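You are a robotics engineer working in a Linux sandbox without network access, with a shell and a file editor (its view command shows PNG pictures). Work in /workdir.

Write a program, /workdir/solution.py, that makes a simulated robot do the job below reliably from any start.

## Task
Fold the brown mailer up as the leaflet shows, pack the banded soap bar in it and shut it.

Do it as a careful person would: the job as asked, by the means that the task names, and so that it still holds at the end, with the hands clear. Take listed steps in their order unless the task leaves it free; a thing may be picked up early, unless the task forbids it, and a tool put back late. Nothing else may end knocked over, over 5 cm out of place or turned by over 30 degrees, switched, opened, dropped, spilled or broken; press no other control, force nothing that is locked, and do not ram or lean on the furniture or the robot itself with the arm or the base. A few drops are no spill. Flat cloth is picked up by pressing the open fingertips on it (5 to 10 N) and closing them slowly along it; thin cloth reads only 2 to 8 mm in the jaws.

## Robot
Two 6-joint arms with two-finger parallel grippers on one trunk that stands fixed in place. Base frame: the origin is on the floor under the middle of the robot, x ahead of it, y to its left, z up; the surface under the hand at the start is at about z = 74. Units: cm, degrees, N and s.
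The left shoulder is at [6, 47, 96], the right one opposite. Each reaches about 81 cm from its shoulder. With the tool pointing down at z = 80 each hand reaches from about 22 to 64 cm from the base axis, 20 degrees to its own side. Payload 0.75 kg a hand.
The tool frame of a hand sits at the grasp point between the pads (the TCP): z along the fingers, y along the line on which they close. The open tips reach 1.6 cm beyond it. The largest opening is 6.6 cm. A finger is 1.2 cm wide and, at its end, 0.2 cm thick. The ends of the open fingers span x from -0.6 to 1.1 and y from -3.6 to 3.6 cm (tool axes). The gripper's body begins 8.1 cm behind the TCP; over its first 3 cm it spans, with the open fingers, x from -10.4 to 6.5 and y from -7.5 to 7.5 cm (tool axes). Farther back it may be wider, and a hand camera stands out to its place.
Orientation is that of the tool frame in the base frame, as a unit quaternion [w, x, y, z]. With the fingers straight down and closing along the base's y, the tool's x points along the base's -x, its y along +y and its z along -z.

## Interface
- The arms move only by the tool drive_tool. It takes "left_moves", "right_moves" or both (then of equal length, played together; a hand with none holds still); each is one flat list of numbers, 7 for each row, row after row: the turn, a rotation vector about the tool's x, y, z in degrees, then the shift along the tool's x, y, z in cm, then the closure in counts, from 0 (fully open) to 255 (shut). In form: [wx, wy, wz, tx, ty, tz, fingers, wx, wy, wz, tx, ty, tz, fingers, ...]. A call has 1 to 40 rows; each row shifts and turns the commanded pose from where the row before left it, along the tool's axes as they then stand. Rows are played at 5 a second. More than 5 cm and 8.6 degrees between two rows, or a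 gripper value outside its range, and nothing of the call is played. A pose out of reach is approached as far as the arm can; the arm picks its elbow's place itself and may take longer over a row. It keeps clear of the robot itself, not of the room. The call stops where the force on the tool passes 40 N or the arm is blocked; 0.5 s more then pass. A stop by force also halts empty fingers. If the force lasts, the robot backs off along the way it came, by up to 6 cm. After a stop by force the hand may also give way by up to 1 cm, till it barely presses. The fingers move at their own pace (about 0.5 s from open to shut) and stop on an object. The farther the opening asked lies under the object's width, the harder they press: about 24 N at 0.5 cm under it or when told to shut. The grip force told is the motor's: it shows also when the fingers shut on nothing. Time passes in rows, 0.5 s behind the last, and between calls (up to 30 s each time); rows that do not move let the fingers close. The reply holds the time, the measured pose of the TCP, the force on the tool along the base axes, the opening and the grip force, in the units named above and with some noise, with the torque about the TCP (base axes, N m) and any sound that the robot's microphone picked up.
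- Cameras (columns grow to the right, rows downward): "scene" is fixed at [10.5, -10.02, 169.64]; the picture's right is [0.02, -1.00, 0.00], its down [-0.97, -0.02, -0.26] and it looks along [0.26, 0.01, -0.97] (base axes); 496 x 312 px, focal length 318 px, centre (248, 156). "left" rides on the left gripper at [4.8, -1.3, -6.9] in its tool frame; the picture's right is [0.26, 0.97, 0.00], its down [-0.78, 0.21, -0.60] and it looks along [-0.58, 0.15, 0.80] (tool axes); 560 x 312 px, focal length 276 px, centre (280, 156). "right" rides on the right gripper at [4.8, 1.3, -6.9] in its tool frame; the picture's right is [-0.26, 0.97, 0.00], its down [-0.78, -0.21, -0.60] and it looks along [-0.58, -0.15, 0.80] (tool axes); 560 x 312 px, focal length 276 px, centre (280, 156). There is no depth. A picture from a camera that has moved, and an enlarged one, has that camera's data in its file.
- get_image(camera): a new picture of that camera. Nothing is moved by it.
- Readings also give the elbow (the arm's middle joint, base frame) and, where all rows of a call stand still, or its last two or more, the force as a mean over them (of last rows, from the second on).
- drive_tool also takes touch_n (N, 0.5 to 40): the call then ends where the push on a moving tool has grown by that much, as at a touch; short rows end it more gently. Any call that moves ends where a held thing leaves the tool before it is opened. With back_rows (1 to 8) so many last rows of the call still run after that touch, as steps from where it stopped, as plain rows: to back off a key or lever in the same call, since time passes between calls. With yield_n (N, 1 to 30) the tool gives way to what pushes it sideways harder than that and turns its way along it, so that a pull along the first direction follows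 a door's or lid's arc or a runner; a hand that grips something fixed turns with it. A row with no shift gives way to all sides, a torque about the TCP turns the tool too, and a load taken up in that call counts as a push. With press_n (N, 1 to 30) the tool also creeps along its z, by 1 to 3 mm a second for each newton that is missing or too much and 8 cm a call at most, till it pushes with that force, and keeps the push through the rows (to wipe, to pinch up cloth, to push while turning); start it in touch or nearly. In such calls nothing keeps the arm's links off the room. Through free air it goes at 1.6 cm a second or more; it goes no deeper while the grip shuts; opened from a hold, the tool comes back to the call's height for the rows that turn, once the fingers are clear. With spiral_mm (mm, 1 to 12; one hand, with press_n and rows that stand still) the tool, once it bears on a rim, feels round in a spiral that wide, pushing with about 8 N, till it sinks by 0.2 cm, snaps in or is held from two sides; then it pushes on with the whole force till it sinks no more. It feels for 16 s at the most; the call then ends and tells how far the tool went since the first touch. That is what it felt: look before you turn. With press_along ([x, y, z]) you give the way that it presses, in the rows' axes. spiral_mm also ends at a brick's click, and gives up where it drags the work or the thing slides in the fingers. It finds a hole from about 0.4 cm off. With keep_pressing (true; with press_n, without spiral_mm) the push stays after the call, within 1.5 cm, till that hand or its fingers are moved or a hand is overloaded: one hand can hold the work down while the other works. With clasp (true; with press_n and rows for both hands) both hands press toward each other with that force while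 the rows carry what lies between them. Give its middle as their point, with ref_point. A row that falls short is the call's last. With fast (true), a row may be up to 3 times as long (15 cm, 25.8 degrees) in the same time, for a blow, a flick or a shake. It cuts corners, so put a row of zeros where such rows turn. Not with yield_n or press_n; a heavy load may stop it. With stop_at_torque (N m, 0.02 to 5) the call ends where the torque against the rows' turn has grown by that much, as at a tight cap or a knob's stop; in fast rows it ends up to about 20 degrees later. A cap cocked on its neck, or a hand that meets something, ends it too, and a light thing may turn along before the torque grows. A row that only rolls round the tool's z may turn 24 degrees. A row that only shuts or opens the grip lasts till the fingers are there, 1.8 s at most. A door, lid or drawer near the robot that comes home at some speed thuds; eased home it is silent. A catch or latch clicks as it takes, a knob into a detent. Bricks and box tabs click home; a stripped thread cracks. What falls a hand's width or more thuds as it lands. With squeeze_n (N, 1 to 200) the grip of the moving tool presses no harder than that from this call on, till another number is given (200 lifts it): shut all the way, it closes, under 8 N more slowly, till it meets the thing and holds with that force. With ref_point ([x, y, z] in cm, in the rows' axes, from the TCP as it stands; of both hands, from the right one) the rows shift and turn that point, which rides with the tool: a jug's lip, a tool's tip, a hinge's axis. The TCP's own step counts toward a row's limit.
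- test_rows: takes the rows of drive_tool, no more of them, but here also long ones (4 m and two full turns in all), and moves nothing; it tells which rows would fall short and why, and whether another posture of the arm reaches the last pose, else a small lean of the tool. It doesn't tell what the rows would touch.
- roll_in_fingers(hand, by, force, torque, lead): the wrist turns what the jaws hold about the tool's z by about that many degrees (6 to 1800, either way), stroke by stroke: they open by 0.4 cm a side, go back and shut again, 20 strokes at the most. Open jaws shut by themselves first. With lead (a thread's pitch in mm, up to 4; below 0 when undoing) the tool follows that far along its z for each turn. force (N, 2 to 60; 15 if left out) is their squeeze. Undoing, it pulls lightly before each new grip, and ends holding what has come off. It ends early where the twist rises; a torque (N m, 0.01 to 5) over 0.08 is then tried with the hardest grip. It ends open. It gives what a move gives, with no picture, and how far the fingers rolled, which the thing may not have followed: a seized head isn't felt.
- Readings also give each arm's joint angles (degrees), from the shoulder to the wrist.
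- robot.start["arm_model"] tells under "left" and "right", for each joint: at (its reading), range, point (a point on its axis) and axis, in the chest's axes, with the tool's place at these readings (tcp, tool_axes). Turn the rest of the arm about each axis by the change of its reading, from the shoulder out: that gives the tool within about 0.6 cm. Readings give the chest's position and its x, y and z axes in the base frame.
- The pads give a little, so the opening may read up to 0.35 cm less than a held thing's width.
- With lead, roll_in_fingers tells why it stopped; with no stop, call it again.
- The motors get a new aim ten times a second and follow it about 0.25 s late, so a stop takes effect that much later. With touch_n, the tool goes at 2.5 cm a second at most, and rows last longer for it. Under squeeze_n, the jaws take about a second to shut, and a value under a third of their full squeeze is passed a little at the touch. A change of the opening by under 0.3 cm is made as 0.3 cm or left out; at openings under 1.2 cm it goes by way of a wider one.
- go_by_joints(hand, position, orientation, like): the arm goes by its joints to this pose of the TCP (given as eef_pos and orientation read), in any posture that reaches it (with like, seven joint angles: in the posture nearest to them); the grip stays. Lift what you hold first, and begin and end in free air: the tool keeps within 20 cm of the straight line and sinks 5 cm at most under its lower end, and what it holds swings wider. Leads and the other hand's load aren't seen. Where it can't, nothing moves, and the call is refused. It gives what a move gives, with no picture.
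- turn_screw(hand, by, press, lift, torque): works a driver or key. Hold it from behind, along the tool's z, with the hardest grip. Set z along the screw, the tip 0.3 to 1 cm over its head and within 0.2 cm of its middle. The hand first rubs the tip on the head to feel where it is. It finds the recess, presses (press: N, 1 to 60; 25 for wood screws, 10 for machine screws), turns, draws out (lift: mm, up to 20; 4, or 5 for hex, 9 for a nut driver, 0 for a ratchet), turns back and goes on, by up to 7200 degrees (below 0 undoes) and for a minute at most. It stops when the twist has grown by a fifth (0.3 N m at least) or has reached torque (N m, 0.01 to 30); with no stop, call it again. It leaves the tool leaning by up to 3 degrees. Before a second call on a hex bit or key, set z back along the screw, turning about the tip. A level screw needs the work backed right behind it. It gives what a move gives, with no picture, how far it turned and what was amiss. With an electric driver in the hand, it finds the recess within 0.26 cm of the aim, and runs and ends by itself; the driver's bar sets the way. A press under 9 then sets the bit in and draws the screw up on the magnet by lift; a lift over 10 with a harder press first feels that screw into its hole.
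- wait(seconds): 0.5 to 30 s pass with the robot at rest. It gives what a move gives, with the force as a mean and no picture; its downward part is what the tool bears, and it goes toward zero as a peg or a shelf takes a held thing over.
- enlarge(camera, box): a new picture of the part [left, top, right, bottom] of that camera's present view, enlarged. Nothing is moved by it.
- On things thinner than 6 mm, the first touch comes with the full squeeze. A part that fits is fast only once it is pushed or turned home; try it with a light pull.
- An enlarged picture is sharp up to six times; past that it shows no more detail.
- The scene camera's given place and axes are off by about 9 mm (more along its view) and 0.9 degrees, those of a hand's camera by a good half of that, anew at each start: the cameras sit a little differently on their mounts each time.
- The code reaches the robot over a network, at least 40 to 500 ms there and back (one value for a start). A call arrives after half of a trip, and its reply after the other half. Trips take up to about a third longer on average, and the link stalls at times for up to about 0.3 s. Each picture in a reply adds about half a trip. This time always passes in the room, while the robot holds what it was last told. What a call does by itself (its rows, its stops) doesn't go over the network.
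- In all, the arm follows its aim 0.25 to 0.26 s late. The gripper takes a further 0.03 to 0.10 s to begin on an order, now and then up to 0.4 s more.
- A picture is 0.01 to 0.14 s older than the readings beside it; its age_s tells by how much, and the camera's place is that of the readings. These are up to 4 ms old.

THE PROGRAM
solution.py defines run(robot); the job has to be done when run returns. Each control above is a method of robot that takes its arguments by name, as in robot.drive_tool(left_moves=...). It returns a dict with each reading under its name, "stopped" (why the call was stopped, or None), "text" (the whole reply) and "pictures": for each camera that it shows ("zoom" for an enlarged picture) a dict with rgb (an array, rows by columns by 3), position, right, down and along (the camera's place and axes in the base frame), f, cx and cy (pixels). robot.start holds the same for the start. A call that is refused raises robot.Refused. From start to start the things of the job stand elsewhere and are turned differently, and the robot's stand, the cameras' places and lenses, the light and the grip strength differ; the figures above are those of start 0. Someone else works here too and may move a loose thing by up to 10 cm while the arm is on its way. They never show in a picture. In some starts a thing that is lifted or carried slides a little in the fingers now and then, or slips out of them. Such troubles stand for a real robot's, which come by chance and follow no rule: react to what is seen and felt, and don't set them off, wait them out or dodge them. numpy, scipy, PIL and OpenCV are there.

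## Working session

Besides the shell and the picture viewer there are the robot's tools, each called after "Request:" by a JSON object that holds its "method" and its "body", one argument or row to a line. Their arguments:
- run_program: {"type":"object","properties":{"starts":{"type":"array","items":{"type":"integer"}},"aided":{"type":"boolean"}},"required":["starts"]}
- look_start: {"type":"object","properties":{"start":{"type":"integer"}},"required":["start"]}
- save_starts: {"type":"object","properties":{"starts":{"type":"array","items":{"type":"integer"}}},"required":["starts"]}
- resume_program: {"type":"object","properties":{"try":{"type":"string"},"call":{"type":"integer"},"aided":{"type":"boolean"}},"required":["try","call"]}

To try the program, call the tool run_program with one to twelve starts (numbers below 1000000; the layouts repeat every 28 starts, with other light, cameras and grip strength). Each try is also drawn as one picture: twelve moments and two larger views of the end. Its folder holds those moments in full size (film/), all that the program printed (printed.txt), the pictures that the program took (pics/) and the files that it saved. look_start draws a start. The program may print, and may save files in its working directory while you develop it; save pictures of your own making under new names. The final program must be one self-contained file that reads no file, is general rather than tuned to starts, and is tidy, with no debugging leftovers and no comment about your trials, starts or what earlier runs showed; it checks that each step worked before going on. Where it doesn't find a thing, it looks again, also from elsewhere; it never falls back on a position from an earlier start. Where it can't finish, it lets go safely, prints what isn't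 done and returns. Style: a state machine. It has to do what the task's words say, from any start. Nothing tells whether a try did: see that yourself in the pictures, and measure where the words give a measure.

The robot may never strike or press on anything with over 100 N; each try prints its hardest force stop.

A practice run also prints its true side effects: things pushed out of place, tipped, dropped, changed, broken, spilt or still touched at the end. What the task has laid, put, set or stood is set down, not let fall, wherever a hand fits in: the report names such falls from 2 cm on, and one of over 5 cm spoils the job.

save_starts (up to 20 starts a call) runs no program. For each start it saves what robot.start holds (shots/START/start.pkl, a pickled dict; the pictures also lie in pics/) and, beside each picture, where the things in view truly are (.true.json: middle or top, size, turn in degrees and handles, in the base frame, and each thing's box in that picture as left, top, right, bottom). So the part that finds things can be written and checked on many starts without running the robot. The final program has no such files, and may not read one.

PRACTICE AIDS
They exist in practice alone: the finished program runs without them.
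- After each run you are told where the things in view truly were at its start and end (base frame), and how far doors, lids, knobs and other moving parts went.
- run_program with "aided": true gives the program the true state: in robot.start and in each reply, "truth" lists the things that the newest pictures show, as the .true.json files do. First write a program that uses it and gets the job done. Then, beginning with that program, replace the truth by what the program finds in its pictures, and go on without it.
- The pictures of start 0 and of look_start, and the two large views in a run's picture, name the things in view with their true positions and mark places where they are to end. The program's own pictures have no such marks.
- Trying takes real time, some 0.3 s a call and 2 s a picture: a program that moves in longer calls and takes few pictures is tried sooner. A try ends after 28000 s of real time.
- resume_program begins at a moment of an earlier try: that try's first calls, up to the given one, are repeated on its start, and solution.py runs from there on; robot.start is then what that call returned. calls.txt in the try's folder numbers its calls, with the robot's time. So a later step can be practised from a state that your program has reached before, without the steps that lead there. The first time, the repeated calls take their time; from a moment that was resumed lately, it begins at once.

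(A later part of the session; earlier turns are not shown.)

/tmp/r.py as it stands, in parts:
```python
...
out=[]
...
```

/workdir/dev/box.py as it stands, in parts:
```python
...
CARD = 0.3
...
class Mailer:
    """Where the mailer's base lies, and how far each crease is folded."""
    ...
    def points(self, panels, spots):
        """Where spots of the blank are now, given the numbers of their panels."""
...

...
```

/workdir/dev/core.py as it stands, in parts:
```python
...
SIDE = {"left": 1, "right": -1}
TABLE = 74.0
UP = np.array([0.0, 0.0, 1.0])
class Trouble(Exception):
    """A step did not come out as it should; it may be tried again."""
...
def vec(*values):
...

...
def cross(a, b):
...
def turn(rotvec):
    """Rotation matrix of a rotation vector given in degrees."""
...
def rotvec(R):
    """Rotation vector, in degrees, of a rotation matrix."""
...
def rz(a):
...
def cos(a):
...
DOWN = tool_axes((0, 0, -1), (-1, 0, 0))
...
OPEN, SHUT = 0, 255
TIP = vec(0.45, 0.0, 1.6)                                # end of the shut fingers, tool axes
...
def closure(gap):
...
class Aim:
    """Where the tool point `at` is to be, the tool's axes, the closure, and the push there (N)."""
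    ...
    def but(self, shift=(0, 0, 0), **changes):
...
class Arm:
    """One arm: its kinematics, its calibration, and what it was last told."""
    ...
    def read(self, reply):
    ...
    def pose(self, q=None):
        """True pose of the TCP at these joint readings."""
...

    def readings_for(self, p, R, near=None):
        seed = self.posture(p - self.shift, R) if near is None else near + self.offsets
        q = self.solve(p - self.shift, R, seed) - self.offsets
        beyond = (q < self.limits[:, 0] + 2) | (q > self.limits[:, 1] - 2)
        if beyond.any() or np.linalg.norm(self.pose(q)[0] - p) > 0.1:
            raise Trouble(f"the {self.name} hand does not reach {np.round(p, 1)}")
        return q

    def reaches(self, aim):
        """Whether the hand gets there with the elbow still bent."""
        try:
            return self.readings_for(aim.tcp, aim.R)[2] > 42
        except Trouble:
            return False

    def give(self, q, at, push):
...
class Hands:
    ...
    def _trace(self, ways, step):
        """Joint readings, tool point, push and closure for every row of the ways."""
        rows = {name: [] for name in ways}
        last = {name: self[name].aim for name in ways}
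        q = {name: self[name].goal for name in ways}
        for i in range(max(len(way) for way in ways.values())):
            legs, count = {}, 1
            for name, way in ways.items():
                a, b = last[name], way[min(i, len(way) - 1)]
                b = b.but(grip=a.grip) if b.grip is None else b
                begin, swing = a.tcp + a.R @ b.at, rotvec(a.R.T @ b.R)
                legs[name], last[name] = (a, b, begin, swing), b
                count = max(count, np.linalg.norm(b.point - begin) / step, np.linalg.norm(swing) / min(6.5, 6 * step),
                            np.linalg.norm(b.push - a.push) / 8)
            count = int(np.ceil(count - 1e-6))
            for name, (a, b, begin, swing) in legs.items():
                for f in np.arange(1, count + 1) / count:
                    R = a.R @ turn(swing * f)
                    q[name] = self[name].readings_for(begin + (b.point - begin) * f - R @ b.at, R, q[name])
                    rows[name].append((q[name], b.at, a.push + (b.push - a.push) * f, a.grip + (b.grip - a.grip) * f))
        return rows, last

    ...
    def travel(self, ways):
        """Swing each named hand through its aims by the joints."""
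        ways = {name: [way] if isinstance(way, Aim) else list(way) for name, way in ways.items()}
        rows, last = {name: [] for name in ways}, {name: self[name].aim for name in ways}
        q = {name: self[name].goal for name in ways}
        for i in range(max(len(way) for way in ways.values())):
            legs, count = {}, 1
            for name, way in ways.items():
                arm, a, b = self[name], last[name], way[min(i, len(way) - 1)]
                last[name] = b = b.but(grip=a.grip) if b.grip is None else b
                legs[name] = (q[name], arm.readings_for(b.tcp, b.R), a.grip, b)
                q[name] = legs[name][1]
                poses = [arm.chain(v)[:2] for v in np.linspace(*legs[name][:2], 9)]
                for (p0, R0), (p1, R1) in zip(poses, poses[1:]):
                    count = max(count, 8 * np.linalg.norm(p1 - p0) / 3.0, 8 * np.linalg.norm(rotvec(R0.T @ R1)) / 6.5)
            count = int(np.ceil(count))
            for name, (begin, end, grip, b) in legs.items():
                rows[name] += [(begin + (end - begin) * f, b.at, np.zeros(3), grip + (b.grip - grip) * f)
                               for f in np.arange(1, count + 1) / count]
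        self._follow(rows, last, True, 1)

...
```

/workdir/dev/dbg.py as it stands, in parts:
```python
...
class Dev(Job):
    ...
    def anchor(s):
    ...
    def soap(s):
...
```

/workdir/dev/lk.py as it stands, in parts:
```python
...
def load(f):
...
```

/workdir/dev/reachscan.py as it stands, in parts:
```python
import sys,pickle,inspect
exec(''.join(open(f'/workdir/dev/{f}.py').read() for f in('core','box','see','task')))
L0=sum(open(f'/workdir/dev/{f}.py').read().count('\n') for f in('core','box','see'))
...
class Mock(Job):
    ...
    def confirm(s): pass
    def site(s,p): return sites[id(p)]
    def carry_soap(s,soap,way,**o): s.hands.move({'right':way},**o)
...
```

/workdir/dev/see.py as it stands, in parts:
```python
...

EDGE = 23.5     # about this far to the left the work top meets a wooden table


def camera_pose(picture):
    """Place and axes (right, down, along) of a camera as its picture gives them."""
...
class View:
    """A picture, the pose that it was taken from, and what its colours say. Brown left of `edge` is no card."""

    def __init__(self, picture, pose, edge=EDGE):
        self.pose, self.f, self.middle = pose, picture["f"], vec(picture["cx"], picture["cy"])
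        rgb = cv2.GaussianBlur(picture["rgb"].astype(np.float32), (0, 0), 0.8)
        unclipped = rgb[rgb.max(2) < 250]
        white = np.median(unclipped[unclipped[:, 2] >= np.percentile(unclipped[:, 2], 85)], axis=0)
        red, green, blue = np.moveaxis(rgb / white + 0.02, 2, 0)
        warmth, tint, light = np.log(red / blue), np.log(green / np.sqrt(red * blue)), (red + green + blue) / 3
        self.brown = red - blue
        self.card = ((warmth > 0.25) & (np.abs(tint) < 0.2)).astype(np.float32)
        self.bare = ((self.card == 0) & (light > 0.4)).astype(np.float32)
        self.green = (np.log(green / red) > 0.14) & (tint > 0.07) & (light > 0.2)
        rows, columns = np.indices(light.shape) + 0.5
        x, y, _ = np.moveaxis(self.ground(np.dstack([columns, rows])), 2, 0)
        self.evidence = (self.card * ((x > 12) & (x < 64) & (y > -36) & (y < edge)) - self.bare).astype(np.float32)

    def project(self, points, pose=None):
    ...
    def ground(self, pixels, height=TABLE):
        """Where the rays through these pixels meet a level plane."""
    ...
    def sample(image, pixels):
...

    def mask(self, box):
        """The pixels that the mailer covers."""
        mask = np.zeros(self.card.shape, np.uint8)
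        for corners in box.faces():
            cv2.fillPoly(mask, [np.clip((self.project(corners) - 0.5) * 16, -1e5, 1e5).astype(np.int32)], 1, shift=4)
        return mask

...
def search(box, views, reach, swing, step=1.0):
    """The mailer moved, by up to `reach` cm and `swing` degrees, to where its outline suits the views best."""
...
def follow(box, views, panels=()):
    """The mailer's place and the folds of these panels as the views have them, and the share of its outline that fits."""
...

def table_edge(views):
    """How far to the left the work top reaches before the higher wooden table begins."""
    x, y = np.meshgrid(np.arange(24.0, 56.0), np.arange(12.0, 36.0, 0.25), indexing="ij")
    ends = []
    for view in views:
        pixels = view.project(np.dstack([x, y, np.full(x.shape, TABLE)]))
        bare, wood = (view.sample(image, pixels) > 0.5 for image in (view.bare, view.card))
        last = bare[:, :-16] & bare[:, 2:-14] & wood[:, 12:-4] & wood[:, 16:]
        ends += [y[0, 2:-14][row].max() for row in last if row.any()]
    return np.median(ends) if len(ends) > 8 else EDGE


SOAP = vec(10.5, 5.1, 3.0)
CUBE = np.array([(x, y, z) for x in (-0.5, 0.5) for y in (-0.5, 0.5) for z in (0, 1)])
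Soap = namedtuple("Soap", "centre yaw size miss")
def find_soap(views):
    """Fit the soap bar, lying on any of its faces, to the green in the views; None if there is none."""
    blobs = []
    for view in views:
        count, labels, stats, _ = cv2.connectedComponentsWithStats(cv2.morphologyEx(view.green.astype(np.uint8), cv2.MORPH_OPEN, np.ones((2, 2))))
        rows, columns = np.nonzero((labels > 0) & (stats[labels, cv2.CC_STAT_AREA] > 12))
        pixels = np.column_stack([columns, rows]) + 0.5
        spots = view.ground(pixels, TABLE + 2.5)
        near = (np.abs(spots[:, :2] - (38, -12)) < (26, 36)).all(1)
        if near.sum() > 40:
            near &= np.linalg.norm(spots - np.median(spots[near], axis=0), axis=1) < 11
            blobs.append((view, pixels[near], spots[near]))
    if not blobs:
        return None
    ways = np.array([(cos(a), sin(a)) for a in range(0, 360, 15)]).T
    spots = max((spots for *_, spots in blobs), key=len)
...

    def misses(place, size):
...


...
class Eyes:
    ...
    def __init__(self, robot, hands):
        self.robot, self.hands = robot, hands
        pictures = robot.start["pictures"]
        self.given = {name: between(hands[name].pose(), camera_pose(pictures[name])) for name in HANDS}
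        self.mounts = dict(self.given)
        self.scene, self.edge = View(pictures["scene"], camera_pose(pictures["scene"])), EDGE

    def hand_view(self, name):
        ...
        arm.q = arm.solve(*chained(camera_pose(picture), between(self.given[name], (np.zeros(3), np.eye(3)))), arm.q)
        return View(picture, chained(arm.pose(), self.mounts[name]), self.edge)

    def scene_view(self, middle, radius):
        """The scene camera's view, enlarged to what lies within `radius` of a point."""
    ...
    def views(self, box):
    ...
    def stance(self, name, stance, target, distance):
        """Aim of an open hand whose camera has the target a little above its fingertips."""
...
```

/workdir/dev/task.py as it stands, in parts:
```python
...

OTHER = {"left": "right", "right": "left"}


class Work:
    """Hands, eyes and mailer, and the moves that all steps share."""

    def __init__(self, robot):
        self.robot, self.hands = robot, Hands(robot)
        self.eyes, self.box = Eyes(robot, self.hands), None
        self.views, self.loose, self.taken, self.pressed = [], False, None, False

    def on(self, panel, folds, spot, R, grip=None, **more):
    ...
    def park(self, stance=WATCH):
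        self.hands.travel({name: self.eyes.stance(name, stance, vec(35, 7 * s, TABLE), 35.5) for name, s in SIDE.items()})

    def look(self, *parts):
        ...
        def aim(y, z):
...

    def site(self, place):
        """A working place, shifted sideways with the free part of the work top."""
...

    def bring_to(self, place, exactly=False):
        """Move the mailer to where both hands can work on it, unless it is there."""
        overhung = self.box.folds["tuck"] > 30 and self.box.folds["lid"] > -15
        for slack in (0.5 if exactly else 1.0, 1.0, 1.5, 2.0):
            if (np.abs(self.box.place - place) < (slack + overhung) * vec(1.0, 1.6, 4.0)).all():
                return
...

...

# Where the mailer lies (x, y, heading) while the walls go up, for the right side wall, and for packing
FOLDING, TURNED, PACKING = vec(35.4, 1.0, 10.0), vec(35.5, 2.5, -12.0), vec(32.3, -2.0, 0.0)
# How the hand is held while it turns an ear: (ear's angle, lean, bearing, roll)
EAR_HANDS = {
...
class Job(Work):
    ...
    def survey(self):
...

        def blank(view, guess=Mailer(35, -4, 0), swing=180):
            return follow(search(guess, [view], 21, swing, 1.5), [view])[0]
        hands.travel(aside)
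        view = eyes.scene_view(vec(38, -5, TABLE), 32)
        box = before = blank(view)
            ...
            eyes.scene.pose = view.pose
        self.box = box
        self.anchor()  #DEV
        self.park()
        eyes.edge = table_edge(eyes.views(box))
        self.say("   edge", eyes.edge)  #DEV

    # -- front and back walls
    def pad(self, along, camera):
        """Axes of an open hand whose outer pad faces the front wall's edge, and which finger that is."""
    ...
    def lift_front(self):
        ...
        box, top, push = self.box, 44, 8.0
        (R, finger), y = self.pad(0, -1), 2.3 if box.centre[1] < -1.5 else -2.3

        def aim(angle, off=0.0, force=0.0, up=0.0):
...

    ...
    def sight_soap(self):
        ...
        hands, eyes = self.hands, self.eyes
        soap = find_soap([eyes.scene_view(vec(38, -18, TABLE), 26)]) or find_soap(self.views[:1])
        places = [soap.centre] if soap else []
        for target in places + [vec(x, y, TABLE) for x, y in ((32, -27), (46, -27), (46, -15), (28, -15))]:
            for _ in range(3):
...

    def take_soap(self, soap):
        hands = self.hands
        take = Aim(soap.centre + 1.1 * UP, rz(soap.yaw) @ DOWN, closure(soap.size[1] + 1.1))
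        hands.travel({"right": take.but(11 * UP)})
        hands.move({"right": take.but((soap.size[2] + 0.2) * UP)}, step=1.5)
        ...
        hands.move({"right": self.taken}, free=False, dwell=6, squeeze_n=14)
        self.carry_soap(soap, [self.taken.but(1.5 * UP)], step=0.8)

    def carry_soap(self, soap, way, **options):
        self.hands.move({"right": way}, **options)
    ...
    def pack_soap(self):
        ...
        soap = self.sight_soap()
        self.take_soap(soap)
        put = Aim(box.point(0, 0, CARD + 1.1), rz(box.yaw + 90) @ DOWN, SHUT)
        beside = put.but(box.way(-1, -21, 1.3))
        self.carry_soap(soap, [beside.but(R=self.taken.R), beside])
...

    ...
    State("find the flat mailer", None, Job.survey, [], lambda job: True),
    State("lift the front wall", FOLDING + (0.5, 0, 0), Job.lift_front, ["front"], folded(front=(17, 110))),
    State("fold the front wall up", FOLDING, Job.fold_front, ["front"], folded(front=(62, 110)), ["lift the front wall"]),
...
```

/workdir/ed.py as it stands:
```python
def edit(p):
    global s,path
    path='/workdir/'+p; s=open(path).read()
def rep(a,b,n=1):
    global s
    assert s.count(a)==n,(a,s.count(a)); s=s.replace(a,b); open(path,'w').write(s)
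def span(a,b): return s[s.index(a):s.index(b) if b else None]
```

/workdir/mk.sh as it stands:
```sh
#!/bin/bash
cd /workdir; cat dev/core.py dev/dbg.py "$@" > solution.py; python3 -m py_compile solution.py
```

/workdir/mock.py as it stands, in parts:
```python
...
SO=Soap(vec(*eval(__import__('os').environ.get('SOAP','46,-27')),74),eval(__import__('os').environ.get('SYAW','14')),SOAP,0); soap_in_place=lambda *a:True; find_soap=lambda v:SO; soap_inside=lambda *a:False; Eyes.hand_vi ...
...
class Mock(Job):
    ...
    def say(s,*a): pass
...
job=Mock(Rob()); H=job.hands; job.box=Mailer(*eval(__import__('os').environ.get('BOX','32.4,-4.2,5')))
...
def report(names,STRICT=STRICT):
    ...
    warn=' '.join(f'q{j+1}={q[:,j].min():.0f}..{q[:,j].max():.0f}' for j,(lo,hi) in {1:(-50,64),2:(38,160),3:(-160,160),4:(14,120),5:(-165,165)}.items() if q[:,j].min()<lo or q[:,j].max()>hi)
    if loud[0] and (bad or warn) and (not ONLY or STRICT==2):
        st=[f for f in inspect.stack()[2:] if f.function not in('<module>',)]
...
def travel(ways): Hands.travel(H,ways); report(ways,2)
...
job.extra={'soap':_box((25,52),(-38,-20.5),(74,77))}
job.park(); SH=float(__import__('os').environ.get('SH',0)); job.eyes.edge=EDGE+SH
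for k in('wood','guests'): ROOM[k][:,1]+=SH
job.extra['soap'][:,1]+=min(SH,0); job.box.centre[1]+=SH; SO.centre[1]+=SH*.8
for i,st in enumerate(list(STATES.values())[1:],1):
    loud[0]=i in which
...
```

View /tmp/s.png

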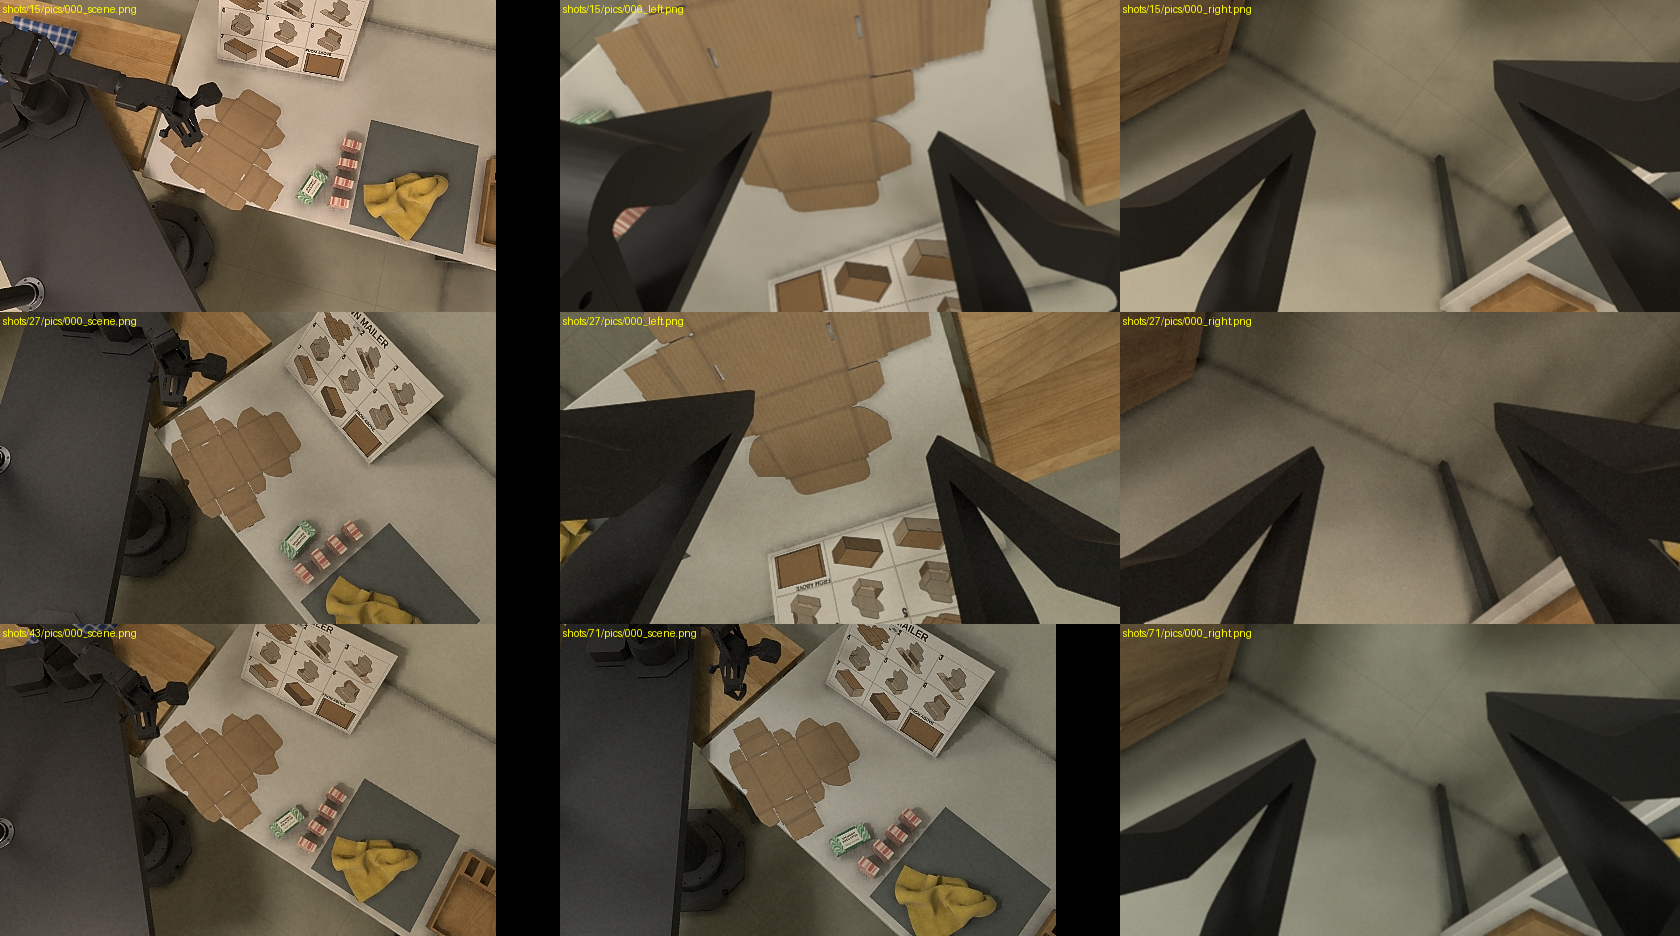

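```bash
cd /workdir && python3 /tmp/r.py 15 27 | cut -c1-900; python3 - <<'E'
import pickle,numpy as np
np.set_printoptions(precision=1,suppress=True,linewidth=200)
for s in (5,15,27,43,71):
    st=pickle.load(open(f'/workdir/shots/{s}/start.pkl','rb')); print(s,st['left_eef_pos'],st['right_eef_pos'],st['left_joint angles'],st['right_joint angles'],st['chest position'],st['arm_model']['left']['point'][1],st['arm_model']['right']['point'][1])
E
```

```text
15 [('brown mailer', [42.1, 7.3, 74.1], -63.0), ('banded soap bar', [62.3, -13.3, 75.5], 25.0)]
27 [('brown mailer', [39.6, 7.7, 74.1], -55.0), ('banded soap bar', [64.4, -12.1, 75.5], -128.0)]
5 [34.55, 6.97, 97.02] [44.09, -30.62, 101.59] [54.5, 28.6, 0.0, 66.2, 0.0, 86.2, 54.3] [23.2, 11.6, 0.0, 83.4, 0.1, 85.8, 23.0] [0.01, 0.01, 95.99] [6.0, 47.0, 0.0] [6.0, -47.0, 0.0]
15 [38.66, 15.56, 96.52] [33.64, -70.51, 105.79] [43.9, 20.7, 0.0, 79.8, 0.0, 80.4, 43.6] [-40.3, 1.8, 0.0, 88.3, -0.2, 91.7, -40.2] [0.0, 0.01, 96.0] [6.0, 47.0, 0.0] [6.0, -47.0, 0.0]
27 [32.03, 14.92, 105.56] [41.7, -76.57, 97.45] [50.9, 11.2, 0.0, 76.3, 0.0, 93.4, 50.7] [-39.6, 22.5, 0.0, 75.2, -0.1, 83.3, -39.4] [-0.01, -0.01, 96.02] [6.0, 47.0, 0.0] [6.0, -47.0, 0.0]
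43 [31.65, 15.79, 104.41] [33.59, -70.43, 102.64] [50.6, 9.3, 0.0, 81.2, -0.1, 90.4, 50.4] [-40.3, 1.9, 0.0, 94.1, -0.2, 85.6, -40.2] [-0.01, -0.01, 95.99] [6.0, 47.0, 0.0] [6.0, -47.0, 0.0]
71 [35.62, 21.81, 100.36] [33.62, -70.45, 103.63] [40.4, 7.0, 0.0, 92.1, 0.0, 81.8, 40.2] [-40.3, 1.8, 0.0, 92.4, -0.2, 87.5, -40.2] [-0.02, -0.01, 95.99] [6.0, 47.0, 0.0] [6.0, -47.0, 0.0]
```

View /tmp/s.png

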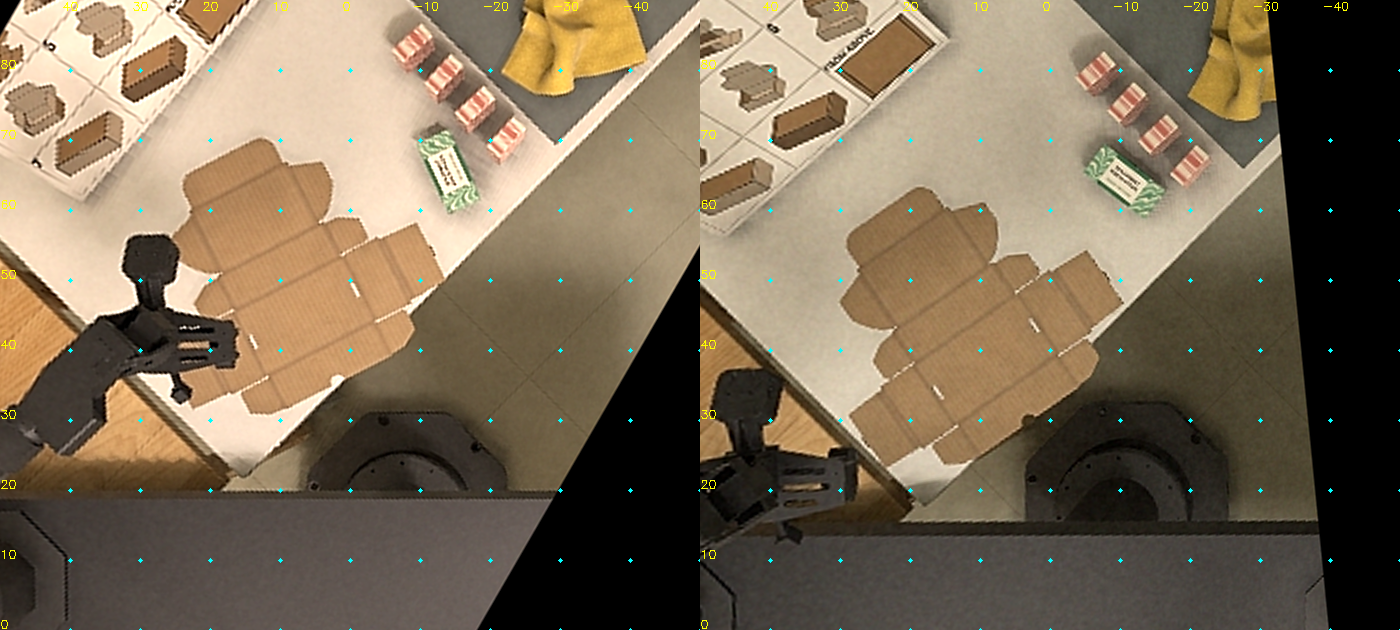

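```bash
cd /workdir && sed -i 's/def site(s,p): return sites\[id(p)\]/def site(s,p): return sites.get(id(p),sites[id(FOLDING)])/' dev/reachscan.py && python3 dev/reachscan.py "[(35,-25,18),(35,-27,-3),(34,-19,-17)]"; python3 dev/reachscan.py "[(35,-26,25),(35,-27,10),(34,-22,5)]";
```

```text
[array([42.42640687,  7.07106781, 18.        ]), array([43.84062043,  5.65685425, -3.        ]), array([ 37.4766594 ,  10.60660172, -17.        ])]
1 lift the front wall 
2 fold the front wall up r sweep_front<fold_front 0.1 y-1 r1
3 raise the back wall r pinch_front<raise_back 2.9 y-14 r9; r tip_up<raise_back 2.9 y-14 r9; r raise_back 3.1 y-16 r9; r let_go<raise_back 2.9 y-14 r9; r hold_floor<raise_back 3.1 y-16 r9
4 crease the back wall 
5 fold the left ears in 
6 fold the right ears in r fold_ear<fold_ears 2.9 y-16 r13
7 raise the left wall 
8 roll the left wall in 
9 raise the right wall 
10 roll the right wall in 
11 open the lid wide r open_lid 2.8 y99 r11
12 pack the soap bar r take_soap<pack_soap 11.4 y-34 r31; r pack_soap 8.5 y-24 r23
13 fold the tuck flap l take_flap<fold_tuck 0.5 y-3 r5; l let_go<fold_tuck 0.1 y-1 r1
14 turn the wings in l take_flap<turn_wings 0.5 y-3 r5; r twist<turn_wings 4.3 y99 r13
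15 fold the right wing 
16 fold the left wing r take_flap<fold_wing 3.7 y99 r11; r let_go<fold_wing 3.9 y99 r12
17 bring the lid forward 
18 shut the lid r tuck_in<shut_lid 4.8 y-14 r14; r bear_on_lid<tuck_in 4.4 y-13 r14; r bear_on_lid<shut_lid 0.7 y-3 r3; r shut_lid 0.6 y-2 r2
[array([43.13351365,  6.36396103, 25.        ]), array([43.84062043,  5.65685425, 10.        ]), array([39.59797975,  8.48528137,  5.        ])]
1 lift the front wall 
2 fold the front wall up r sweep_front<fold_front 0.9 y-8 r3
3 raise the back wall r pinch_front<raise_back 2.3 y-13 r7; r tip_up<raise_back 2.7 y-17 r9; r raise_back 3.0 y-23 r9; r let_go<raise_back 2.3 y-13 r7; r hold_floor<raise_back 3.0 y-23 r9
4 crease the back wall 
5 fold the left ears in 
6 fold the right ears in r fold_ear<fold_ears 6.4 y99 r33
7 raise the left wall 
8 roll the left wall in 
9 raise the right wall 
10 roll the right wall in 
11 open the lid wide r open_lid 2.8 y99 r11
12 pack the soap bar r take_soap<pack_soap 11.4 y-34 r31; r pack_soap 7.7 y-27 r21
13 fold the tuck flap r take_flap<fold_tuck 8.3 y36 r99; r twist<fold_tuck 8.3 y36 r99
14 turn the wings in r take_flap<turn_wings 0.8 y-4 r9; r twist<turn_wings 4.4 y-23 r13
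15 fold the right wing r crimp<fold_wing 0.7 y-3 r99
16 fold the left wing r take_flap<fold_wing 3.3 y-15 r10; r let_go<fold_wing 3.4 y-15 r10
17 bring the lid forward r lower_lid 7.6 y-23 r99
18 shut the lid r tuck_in<shut_lid 9.1 y-31 r28; r bear_on_lid<tuck_in 8.1 y-28 r25
```

```bash
cd /workdir && cat > /tmp/t.py <<'E'
import pickle,sys,time,glob
src=''.join(open(f'/workdir/dev/{f}.py').read() for f in('core','box','see'))
exec(src.replace("self.brown = red - blue","self.brown = red - blue; self.light=light"))
np.set_printoptions(precision=2,suppress=True,linewidth=200)
def plan(view,image,angle,us,vs):
    u,v=np.meshgrid(us,vs,indexing='ij')
    return view.sample(image,view.project(np.dstack([u,v,np.full(u.shape,TABLE)])@rz(angle).T))
ims=[]
for s in sorted(int(p.split('/')[-1]) for p in glob.glob('/workdir/shots/*')):
    st=pickle.load(open(f'/workdir/shots/{s}/start.pkl','rb')); p=st['pictures']['scene']; V=View(p,camera_pose(p))
    t=time.time(); us=np.arange(12,36,.5); vs=np.arange(-70.,25); A=np.arange(-60,61,1.5); S=[]
    for a in A:
        L=plan(V,V.light,a,us,vs); S.append(((L[3:]>0.55)&(L[:-3]<0.72*L[3:])).sum(1))
    S=np.array(S); i,k=np.unravel_index(S.argmax(),S.shape); a,near=A[i],us[k]+.75
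    other=S[np.abs(A-a)>10].max()
    vs=np.arange(-15,40,.25); us=near+np.arange(3,38.)
    B,W=(plan(V,im,a,us,vs)>.5 for im in(V.bare,V.card))
    T=(B[:,:-24]&B[:,2:-22]&~B[:,6:-18]&W[:,14:-10]&W[:,24:]).sum(0); left=vs[T.argmax()]+1
    print(s,a,near,S.max(),other,'|',left,T.max(),T[np.abs(vs[:-24]+1-left)>3].max(),np.round(p['position']),f'{time.time()-t:.2f}')
E
python3 /tmp/t.py
```

```text
0 0.0 18.25 54 19 | 24.25 13 4 [ 10. -10. 170.] 0.03
1 3.0 18.75 45 22 | 23.0 7 1 [ 20. -34. 169.] 0.02
2 3.0 17.25 36 19 | 23.25 6 4 [ 24. -37. 166.] 0.02
3 0.0 19.75 54 18 | 24.5 11 6 [ 13.  -4. 168.] 0.03
4 3.0 18.75 39 14 | 22.75 9 5 [ 15. -29. 164.] 0.02
5 0.0 20.75 58 16 | 23.25 15 4 [ 20. -10. 170.] 0.03
6 -1.5 18.75 57 21 | 20.25 20 7 [ 14. -25. 166.] 0.02
7 1.5 16.75 48 16 | 21.25 10 6 [ 14. -22. 170.] 0.03
8 -1.5 19.75 54 20 | 25.0 14 8 [ 16. -20. 169.] 0.03
9 -1.5 21.25 44 27 | 26.0 8 7 [ 25. -11. 171.] 0.03
10 0.0 20.25 53 15 | 31.25 12 6 [ 17. -10. 167.] 0.03
11 0.0 17.75 47 15 | 20.25 28 2 [ 16. -70. 136.] 0.02
12 0.0 18.75 82 18 | 24.75 24 10 [  6.  -8. 166.] 0.02
13 0.0 25.75 44 18 | 25.25 9 7 [ 17. -14. 170.] 0.02
14 3.0 16.75 33 19 | 22.5 6 2 [ 23. -31. 172.] 0.02
15 45.0 25.75 52 24 | -3.5 20 0 [ 39. -20. 196.] 0.03
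16 0.0 19.25 69 16 | 24.5 19 7 [  7.  -9. 167.] 0.02
17 0.0 19.25 73 18 | 24.0 21 7 [  3.  -7. 202.] 0.02
18 0.0 19.75 46 19 | 21.5 19 5 [ 21. -29. 172.] 0.02
19 0.0 18.75 70 16 | 18.5 22 3 [  6. -28. 169.] 0.02
20 -1.5 19.25 43 18 | 30.5 8 7 [ 21. -17. 172.] 0.02
21 4.5 18.25 39 13 | 22.75 6 3 [ 21. -27. 164.] 0.02
22 0.0 20.75 25 21 | 25.0 12 5 [ 15.  58. 132.] 0.02
23 4.5 19.75 30 19 | -14.0 3 3 [ 25. -23. 166.] 0.02
24 0.0 19.25 61 11 | 17.75 13 3 [  5. -96. 163.] 0.02
25 4.5 18.25 33 14 | -10.25 7 5 [ 25. -18. 171.] 0.02
26 0.0 20.25 61 17 | 27.25 16 4 [  8. -14. 201.] 0.02
27 45.0 24.25 49 23 | 0.75 19 2 [ 52. -33. 196.] 0.02
34 0.0 17.25 52 21 | 20.75 6 4 [ 26. -18. 170.] 0.02
38 0.0 23.75 28 19 | 30.5 11 6 [ 23. -11. 169.] 0.02
43 45.0 25.25 56 23 | -0.75 14 0 [ 47. -26. 195.] 0.02
71 45.0 26.25 55 23 | -0.5 31 1 [ 51. -43. 191.] 0.02
```

```bash
cd /workdir && cp -r dev /tmp/dev_before_turned && mkdir -p old && cp -r dev old/dev_before_turned && python3 - <<'E'
exec(open('/workdir/ed.py').read())
edit('dev/core.py')
rep('''    def readings_for(self, p, R, near=None):
''','''    def leaned(self, point, R, at=TIP):
        """Tool axes tipped just enough for a far point to be reached, rather in the plane of the pads than across it."""
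        lever = -20 * UP - at
        for _ in range(12):
            wrist = point + R @ lever - self.shift - self.points[1]
            reach = np.linalg.norm(wrist)
            excess = reach - min(58.3, 60.6 * cos(12 - np.degrees(np.arcsin(wrist[2] / reach))) if wrist[2] < 0 else np.inf)
            if excess < 0.02:
                break
            slope = np.radians(cross(lever, wrist @ R / reach))
            way = slope * (0.15, 1, 0)
            R = R @ turn(-way * min(excess / (way @ slope), 4 / np.linalg.norm(way)))
        return R

    def readings_for(self, aim, near=None):
        """Joint readings that bring the hand to an aim."""
        R = self.leaned(aim.point, aim.R, aim.at)
        p = aim.point - R @ aim.at
''')
rep('''        """Whether the hand gets there with the elbow still bent."""
        try:
            return self.readings_for(aim.tcp, aim.R)[2] > 42
        except Trouble:
            return False
''','''        """Whether the hand gets there as it is told."""
        try:
            return np.allclose(self.pose(self.readings_for(aim))[1], aim.R, atol=0.01)
        except Trouble:
            return False
''')
rep('''                    R = a.R @ turn(swing * f)
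                    q[name] = self[name].readings_for(begin + (b.point - begin) * f - R @ b.at, R, q[name])
''','''                    q[name] = self[name].readings_for(b.but(point=begin + (b.point - begin) * f, R=a.R @ turn(swing * f)), q[name])
''')
rep('arm.readings_for(b.tcp, b.R)','arm.readings_for(b)')

edit('dev/see.py')
rep('''EDGE = 23.5     # about this far to the left the work top meets a wooden table

''','''class Top(namedtuple("Top", "angle near left")):
    """The work top: how it is turned to the robot, and how far along its own axes its near and left edges lie."""

    def point(self, depth, across):
        return rz(self.angle) @ vec(self.near + depth, self.left - across, TABLE)

    def holds(self, points, width):
        """Which points lie in the working area, which begins at the near left corner."""
        u, v, _ = np.moveaxis(points @ rz(self.angle), -1, 0)
        return (self.near < u) & (u < self.near + 45) & (self.left - width < v) & (v < self.left)

''')
rep('''Brown left of `edge` is no card."""

    def __init__(self, picture, pose, edge=EDGE):
        self.pose, self.f, self.middle = pose, picture["f"], vec(picture["cx"], picture["cy"])
''','''Brown beside the work top is no card."""

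    def __init__(self, picture, pose, top=None):
        self.pose, self.top, self.f, self.middle = pose, top, picture["f"], vec(picture["cx"], picture["cy"])
''')
rep('self.brown = red - blue','self.brown, self.light = red - blue, light')
rep('''        x, y, _ = np.moveaxis(self.ground(np.dstack([columns, rows])), 2, 0)
        self.evidence = (self.card * ((x > 12) & (x < 64) & (y > -36) & (y < edge)) - self.bare).astype(np.float32)
''','''        self.evidence = self.card * (top.holds(self.ground(np.dstack([columns, rows])), 59) if top else 1) - self.bare
''')
rep('''    def mask(self, box):''','''    def plan(self, image, angle, along, across):
        """An image laid out on a grid of the table's plane, the grid turned by `angle`."""
        u, v = np.meshgrid(along, across, indexing="ij")
        return self.sample(image, self.project(np.dstack([u, v, np.full(u.shape, TABLE)]) @ rz(angle).T))

    def mask(self, box):''')
rep(span('def table_edge(views):','SOAP = vec'),'''def find_top(scene, views):
    """The work top ends where the scene turns dark, and on its left where a wooden table begins."""
    depths, widths, steps = np.arange(12, 36, 0.5), np.arange(-15, 42, 0.25), {}
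    for angle in range(-45, 46, 15):
        light = scene.plan(scene.light, angle, depths, np.arange(-70, 25))
        steps[angle] = ((light[3:] > 0.55) & (light[:-3] < 0.72 * light[3:])).sum(1)
    angle = max(steps, key=lambda angle: steps[angle].max())
    near, ends = depths[np.argmax(steps[angle] > 0.8 * steps[angle].max())] + 1.0, 0
    for view in views:
        bare, wood = (view.plan(image, angle, near + np.arange(3, 38), widths) > 0.5 for image in (view.bare, view.card))
        ends += (bare[:, :-24] & bare[:, 2:-22] & ~bare[:, 6:-18] & wood[:, 14:-10] & wood[:, 24:]).sum(0)
    if ends.max() < 12:
        raise Trouble("the work top's edges are not in sight")
    return Top(angle, near, widths[ends.argmax()] + 1.0)


''')
rep('near = (np.abs(spots[:, :2] - (38, -12)) < (26, 36)).all(1)','near = view.top.holds(spots + rz(view.top.angle) @ (5, 0, 0), 72)')
rep('self.scene, self.edge = View(pictures["scene"], camera_pose(pictures["scene"])), EDGE','self.scene, self.top = View(pictures["scene"], camera_pose(pictures["scene"])), None')
rep('self.edge)','self.top)',2)
E
cat > /tmp/t.py <<'E'
import pickle,sys,time,glob,json
exec(''.join(open(f'/workdir/dev/{f}.py').read() for f in('core','box','see')))
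np.set_printoptions(precision=1,suppress=True,linewidth=200)
for s in sorted(int(p.split('/')[-1]) for p in glob.glob('/workdir/shots/*')):
    st=pickle.load(open(f'/workdir/shots/{s}/start.pkl','rb')); p=st['pictures']['scene']; V=View(p,camera_pose(p))
    T=json.load(open(f'/workdir/shots/{s}/pics/000_scene.true.json')); T=T if isinstance(T,list) else T.get('things',T)
    m=[t for t in T if t['name']=='brown mailer']
    b,fit=follow(search(Mailer(35,-2,0),[V],21,180,1.5),[V])
    print(s,b.place,round(fit,2),m and (b.place-vec(*m[0]['centre'][:2],m[0]['yaw']+90)))
E
python3 /tmp/t.py
```

```text
0 [26.  -3.8  1.7] 0.93 [-1.5  0.3 -0.3]
1 [ 34.8  -7.2 -23.5] 0.99 [0.3 0.7 0.5]
2 [30.7 -6.8 23.3] 0.53 [-0.9  1.2  0.3]
3 [ 32.6   1.6 -32.5] 0.59 [ 0.3  0.7 -0.5]
4 [32.9 -5.3 15.9] 0.98 [-0.6  0.1  0.9]
5 [33.7 -4.4  4.9] 0.7 [ 1.3 -0.2 -0.1]
6 [ 35.1  -3.9 -12.1] 0.81 [-1.8 -0.3 -1.1]
7 [25.2 -3.4 -1.3] 0.4 [-1.6  1.7  0.7]
8 [ 33.8  -1.2 -17.3] 0.99 [-0.3  0.6 -1.3]
9 [34.4  2.  34.2] 0.65 [ 0.7  1.2 -0.8]
10 [32.7  4.9 19.5] 0.86 [0.7 1.8 0.5]
11 [ 35.5  -3.3 -29.6] 0.96 [0.  0.4 0.4]
12 [ 31.4   1.2 -19.9] 0.81 [-1.1 -0.5  0.1]
13 [39.5  5.5 15.4] 0.59 [ 1.4  2.3 -0.6]
14 [ 27.8  -5.2 -15. ] 0.88 [-1.3  0.1 -0. ]
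15 [44.8  6.6 27. ] 0.91 [ 2.7 -0.7  0. ]
16 [34.7  2.3 29.1] 0.97 [0.  0.6 0.1]
17 [35.2 -3.5 25. ] 0.55 [0.2 0.2 1. ]
18 [33.4 -5.  -6. ] 0.7 [-0.2  1.5  1. ]
19 [ 31.2  -2.8 -18.5] 0.95 [-0.   0.4 -0.5]
20 [33.9  4.6 27.9] 0.96 [-0.4  0.9 -1.1]
21 [36.8 -0.7 -1.7] 1.0 [-0.6  2.1  0.3]
22 [32.8 -5.1 -0.4] 0.84 [ 1.6 -0.8  0.6]
23 [35.   0.7 -9.9] 0.56 [ 0.5 -0.7  0.1]
24 [ 37.   -0.4 -25.9] 0.85 [0.1 1.  0.1]
25 [34.8  2.8 10.8] 0.89 [-0.2 -0.2 -0.2]
26 [ 41.1   4.3 -32.6] 0.87 [ 1.1  3.2 -0.6]
27 [39.   8.1 34.8] 0.72 [-0.6  0.4 -0.2]
34 [ 36.5  -2.5 -11.1] 1.0 [-0.4  1.1 -0.1]
38 [31.3  4.9 19.7] 0.92 [-0.7  1.8  0.7]
43 [42.2  9.5 27. ] 0.9 [ 0.1  2.2 -0. ]
71 [43.3  8.2 27.5] 0.84 [1.2 0.9 0.5]
```

```bash
cd /workdir && python3 - <<'E'
exec(open('/workdir/ed.py').read())
edit('dev/task.py')
rep('''OTHER = {"left": "right", "right": "left"}
''','''OTHER = {"left": "right", "right": "left"}

# Where the mailer lies for a step, so that both hands can work on it. With the work top square to the robot: (x, y, heading);
# with the top at a slant: (depth from its near edge, place along that edge, heading).
Site = namedtuple("Site", "square slanting")
PRYING = Site((35.9, 1.0, 10), (10.5, -26.0, 18))
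FOLDING = Site((35.4, 1.0, 10), (10.0, -26.0, 18))
TURNED = Site((35.5, 2.5, -12), (9.5, -26.5, -3))
PACKING = Site((32.3, -2.0, 0), (8.5, -20.0, -17))
MIDDLE = Site((35.0, 0.0, 0), (9.0, -23.0, 0))
''')
rep('''        self.hands.travel({name: self.eyes.stance(name, stance, vec(35, 7 * s, TABLE), 35.5) for name, s in SIDE.items()})
''','''        x, y, _ = self.site(MIDDLE)
        self.hands.travel({name: self.eyes.stance(name, stance, vec(x, y + 7 * s, TABLE), 35.5) for name, s in SIDE.items()})
''')
rep(span('    def site(self, place):','        overhung = '),'''    def site(self, site):
        """Place and heading of a working site, shifted sideways with the free part of the work top."""
        top = self.eyes.top
        if not top:
            return vec(*site.square)
        (u, v, heading), usual = (site.square, 23.5) if top.angle < 20 else (vec(top.near, 0, 0) + site.slanting, -2.5)
        x, y, _ = rz(top.angle) @ vec(u, v + np.interp(top.left - usual, (-7, 0, 5), (-5.6, 0, 2)), 0)
        return vec(x, y, heading)

    def bring_to(self, place, exactly=False):
        """Move the mailer to where both hands can work on it, unless it is there."""
''')
rep('''            if (np.abs(self.box.place - place) < (slack + overhung) * vec(1.0, 1.6, 4.0)).all():''','''            if (np.abs((self.box.place - place) @ rz(self.eyes.top.angle)) < (slack + overhung) * vec(1.0, 1.6, 4.0)).all():''')
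rep('''# Where the mailer lies (x, y, heading) while the walls go up, for the right side wall, and for packing
FOLDING, TURNED, PACKING = vec(35.4, 1.0, 10.0), vec(35.5, 2.5, -12.0), vec(32.3, -2.0, 0.0)
''','')
rep('FOLDING + (0.5, 0, 0),','PRYING,')
rep('''def blank(view, guess=Mailer(35, -4, 0), swing=180):''','''def blank(view, guess=Mailer(36, -2, 0), swing=180):''')
rep('view = eyes.scene_view(vec(38, -5, TABLE), 32)','view = eyes.scene_view(vec(40, -2, TABLE), 34)')
rep('''        self.box = box
        self.anchor()  #DEV
        self.park()
        eyes.edge = table_edge(eyes.views(box))
        self.say("   edge", eyes.edge)  #DEV
''','''        scene = eyes.scene_view(box.centre, 60)
        self.park()
        eyes.top, self.box = find_top(scene, [scene, *eyes.views(box)]), box
        self.anchor()  #DEV
        self.say("   top", eyes.top)  #DEV
''')
rep('''(R, finger), y = self.pad(0, -1), 2.3 if box.centre[1] < -1.5 else -2.3''','''(R, finger), y = self.pad(0, -1), 2.3 if box.centre[1] < -1.5 or self.eyes.top.angle > 20 else -2.3''')
rep('''        soap = find_soap([eyes.scene_view(vec(38, -18, TABLE), 26)]) or find_soap(self.views[:1])
        places = [soap.centre] if soap else []
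        for target in places + [vec(x, y, TABLE) for x, y in ((32, -27), (46, -27), (46, -15), (28, -15))]:''','''        soap = find_soap([eyes.scene_view(eyes.top.point(18, 42), 26)]) or find_soap(self.views[:1])
        places = [soap.centre] if soap else []
        for target in places + [eyes.top.point(depth, across) for depth in (10, 24) for across in (51, 39)]:''')
rep('''        take = Aim(soap.centre + 1.1 * UP, rz(soap.yaw) @ DOWN, closure(soap.size[1] + 1.1))
''','''        point, upright = soap.centre + 1.1 * UP, rz(soap.yaw) @ DOWN
        take = Aim(point, hands["right"].leaned(point, upright), closure(soap.size[1] + 1.1))
''')
rep('''        self.carry_soap(soap, [self.taken.but(1.5 * UP)], step=0.8)
''','''        self.carry_soap(soap, [self.taken.but(1.5 * UP)], step=0.8)
        return rotvec(upright.T @ take.R)
''')
rep('''    def take_soap(self, soap):
''','''    def take_soap(self, soap):
        """Lift the soap bar just off the table; gives how the hand leans on it."""
''')
rep('''        self.take_soap(soap)
        put = Aim(box.point(0, 0, CARD + 1.1), rz(box.yaw + 90) @ DOWN, SHUT)
''','''        tilt = np.clip(self.take_soap(soap), -24, 24)                # with more, the camera would meet the side wall
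        put = Aim(box.point(0, abs(tilt[1]) / 20, CARD + 1.1), rz(box.yaw + 90) @ DOWN @ turn(tilt), SHUT)
''')
edit('mock.py')
rep("""job.park(); SH=float(__import__('os').environ.get('SH',0)); job.eyes.edge=EDGE+SH
for k in('wood','guests'): ROOM[k][:,1]+=SH
job.extra['soap'][:,1]+=min(SH,0); job.box.centre[1]+=SH; SO.centre[1]+=SH*.8
""","""SH=float(__import__('os').environ.get('SH',0)); LAY=__import__('os').environ.get('LAY'); job.eyes.top=Top(0,19.5,23.5+SH)
if LAY:
    top,pl,so={'15':(Top(45,26.2,-4.2),(42.1,7.3,27),(62.3,-13.3,25)),'27':(Top(45,25.1,-.5),(39.6,7.7,35),(64.4,-12.1,52))}[LAY]
    job.eyes.top=top; job.box=Mailer(*pl); SO=Soap(vec(*so[:2],74),so[2],SOAP,0); job.extra['soap']=CUBE*SOAP@rz(so[2]).T+SO.centre
    for k in('wood','guests','leaflet'): ROOM[k]=(ROOM[k]+(top.near-19.5,top.left-24,0))@rz(45).T
else:
    for k in('wood','guests'): ROOM[k][:,1]+=SH
    job.extra['soap'][:,1]+=min(SH,0); job.box.centre[1]+=SH; SO.centre[1]+=SH*.8
job.park(); leaned0=Arm.leaned; leans={}
def leaned(a,p,R,at=TIP):
    R2=leaned0(a,p,R,at); v=rotvec(R.T@R2); leans[a.name[0]]=max(leans.get(a.name[0],v),v,key=np.linalg.norm); return R2
Arm.leaned=leaned
""")
rep("""    if loud[0] and (bad or warn) and""","""    warn+=''.join(f' {h}.lean{v[:2]}' for h,v in leans.items() if np.linalg.norm(v)>2); leans.clear()
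    if loud[0] and (bad or warn) and""")
E
LAY=15 ./mock.py "range(1,19)" | cut -c1-230
```

```text
Traceback (most recent call last):
  File "/workdir/./mock.py", line 69, in <module>
    job.park(); leaned0=Arm.leaned; leans={}
    ~~~~~~~~^^
  File "<string>", line 931, in park
  File "/workdir/./mock.py", line 58, in travel
    def travel(ways): Hands.travel(H,ways); report(ways,2)
                                            ~~~~~~^^^^^^^^
  File "/workdir/./mock.py", line 44, in report
    warn+=''.join(f' {h}.lean{v[:2]}' for h,v in leans.items() if np.linalg.norm(v)>2); leans.clear()
                                                 ^^^^^
NameError: name 'leans' is not defined. Did you mean: 'lean'?
```

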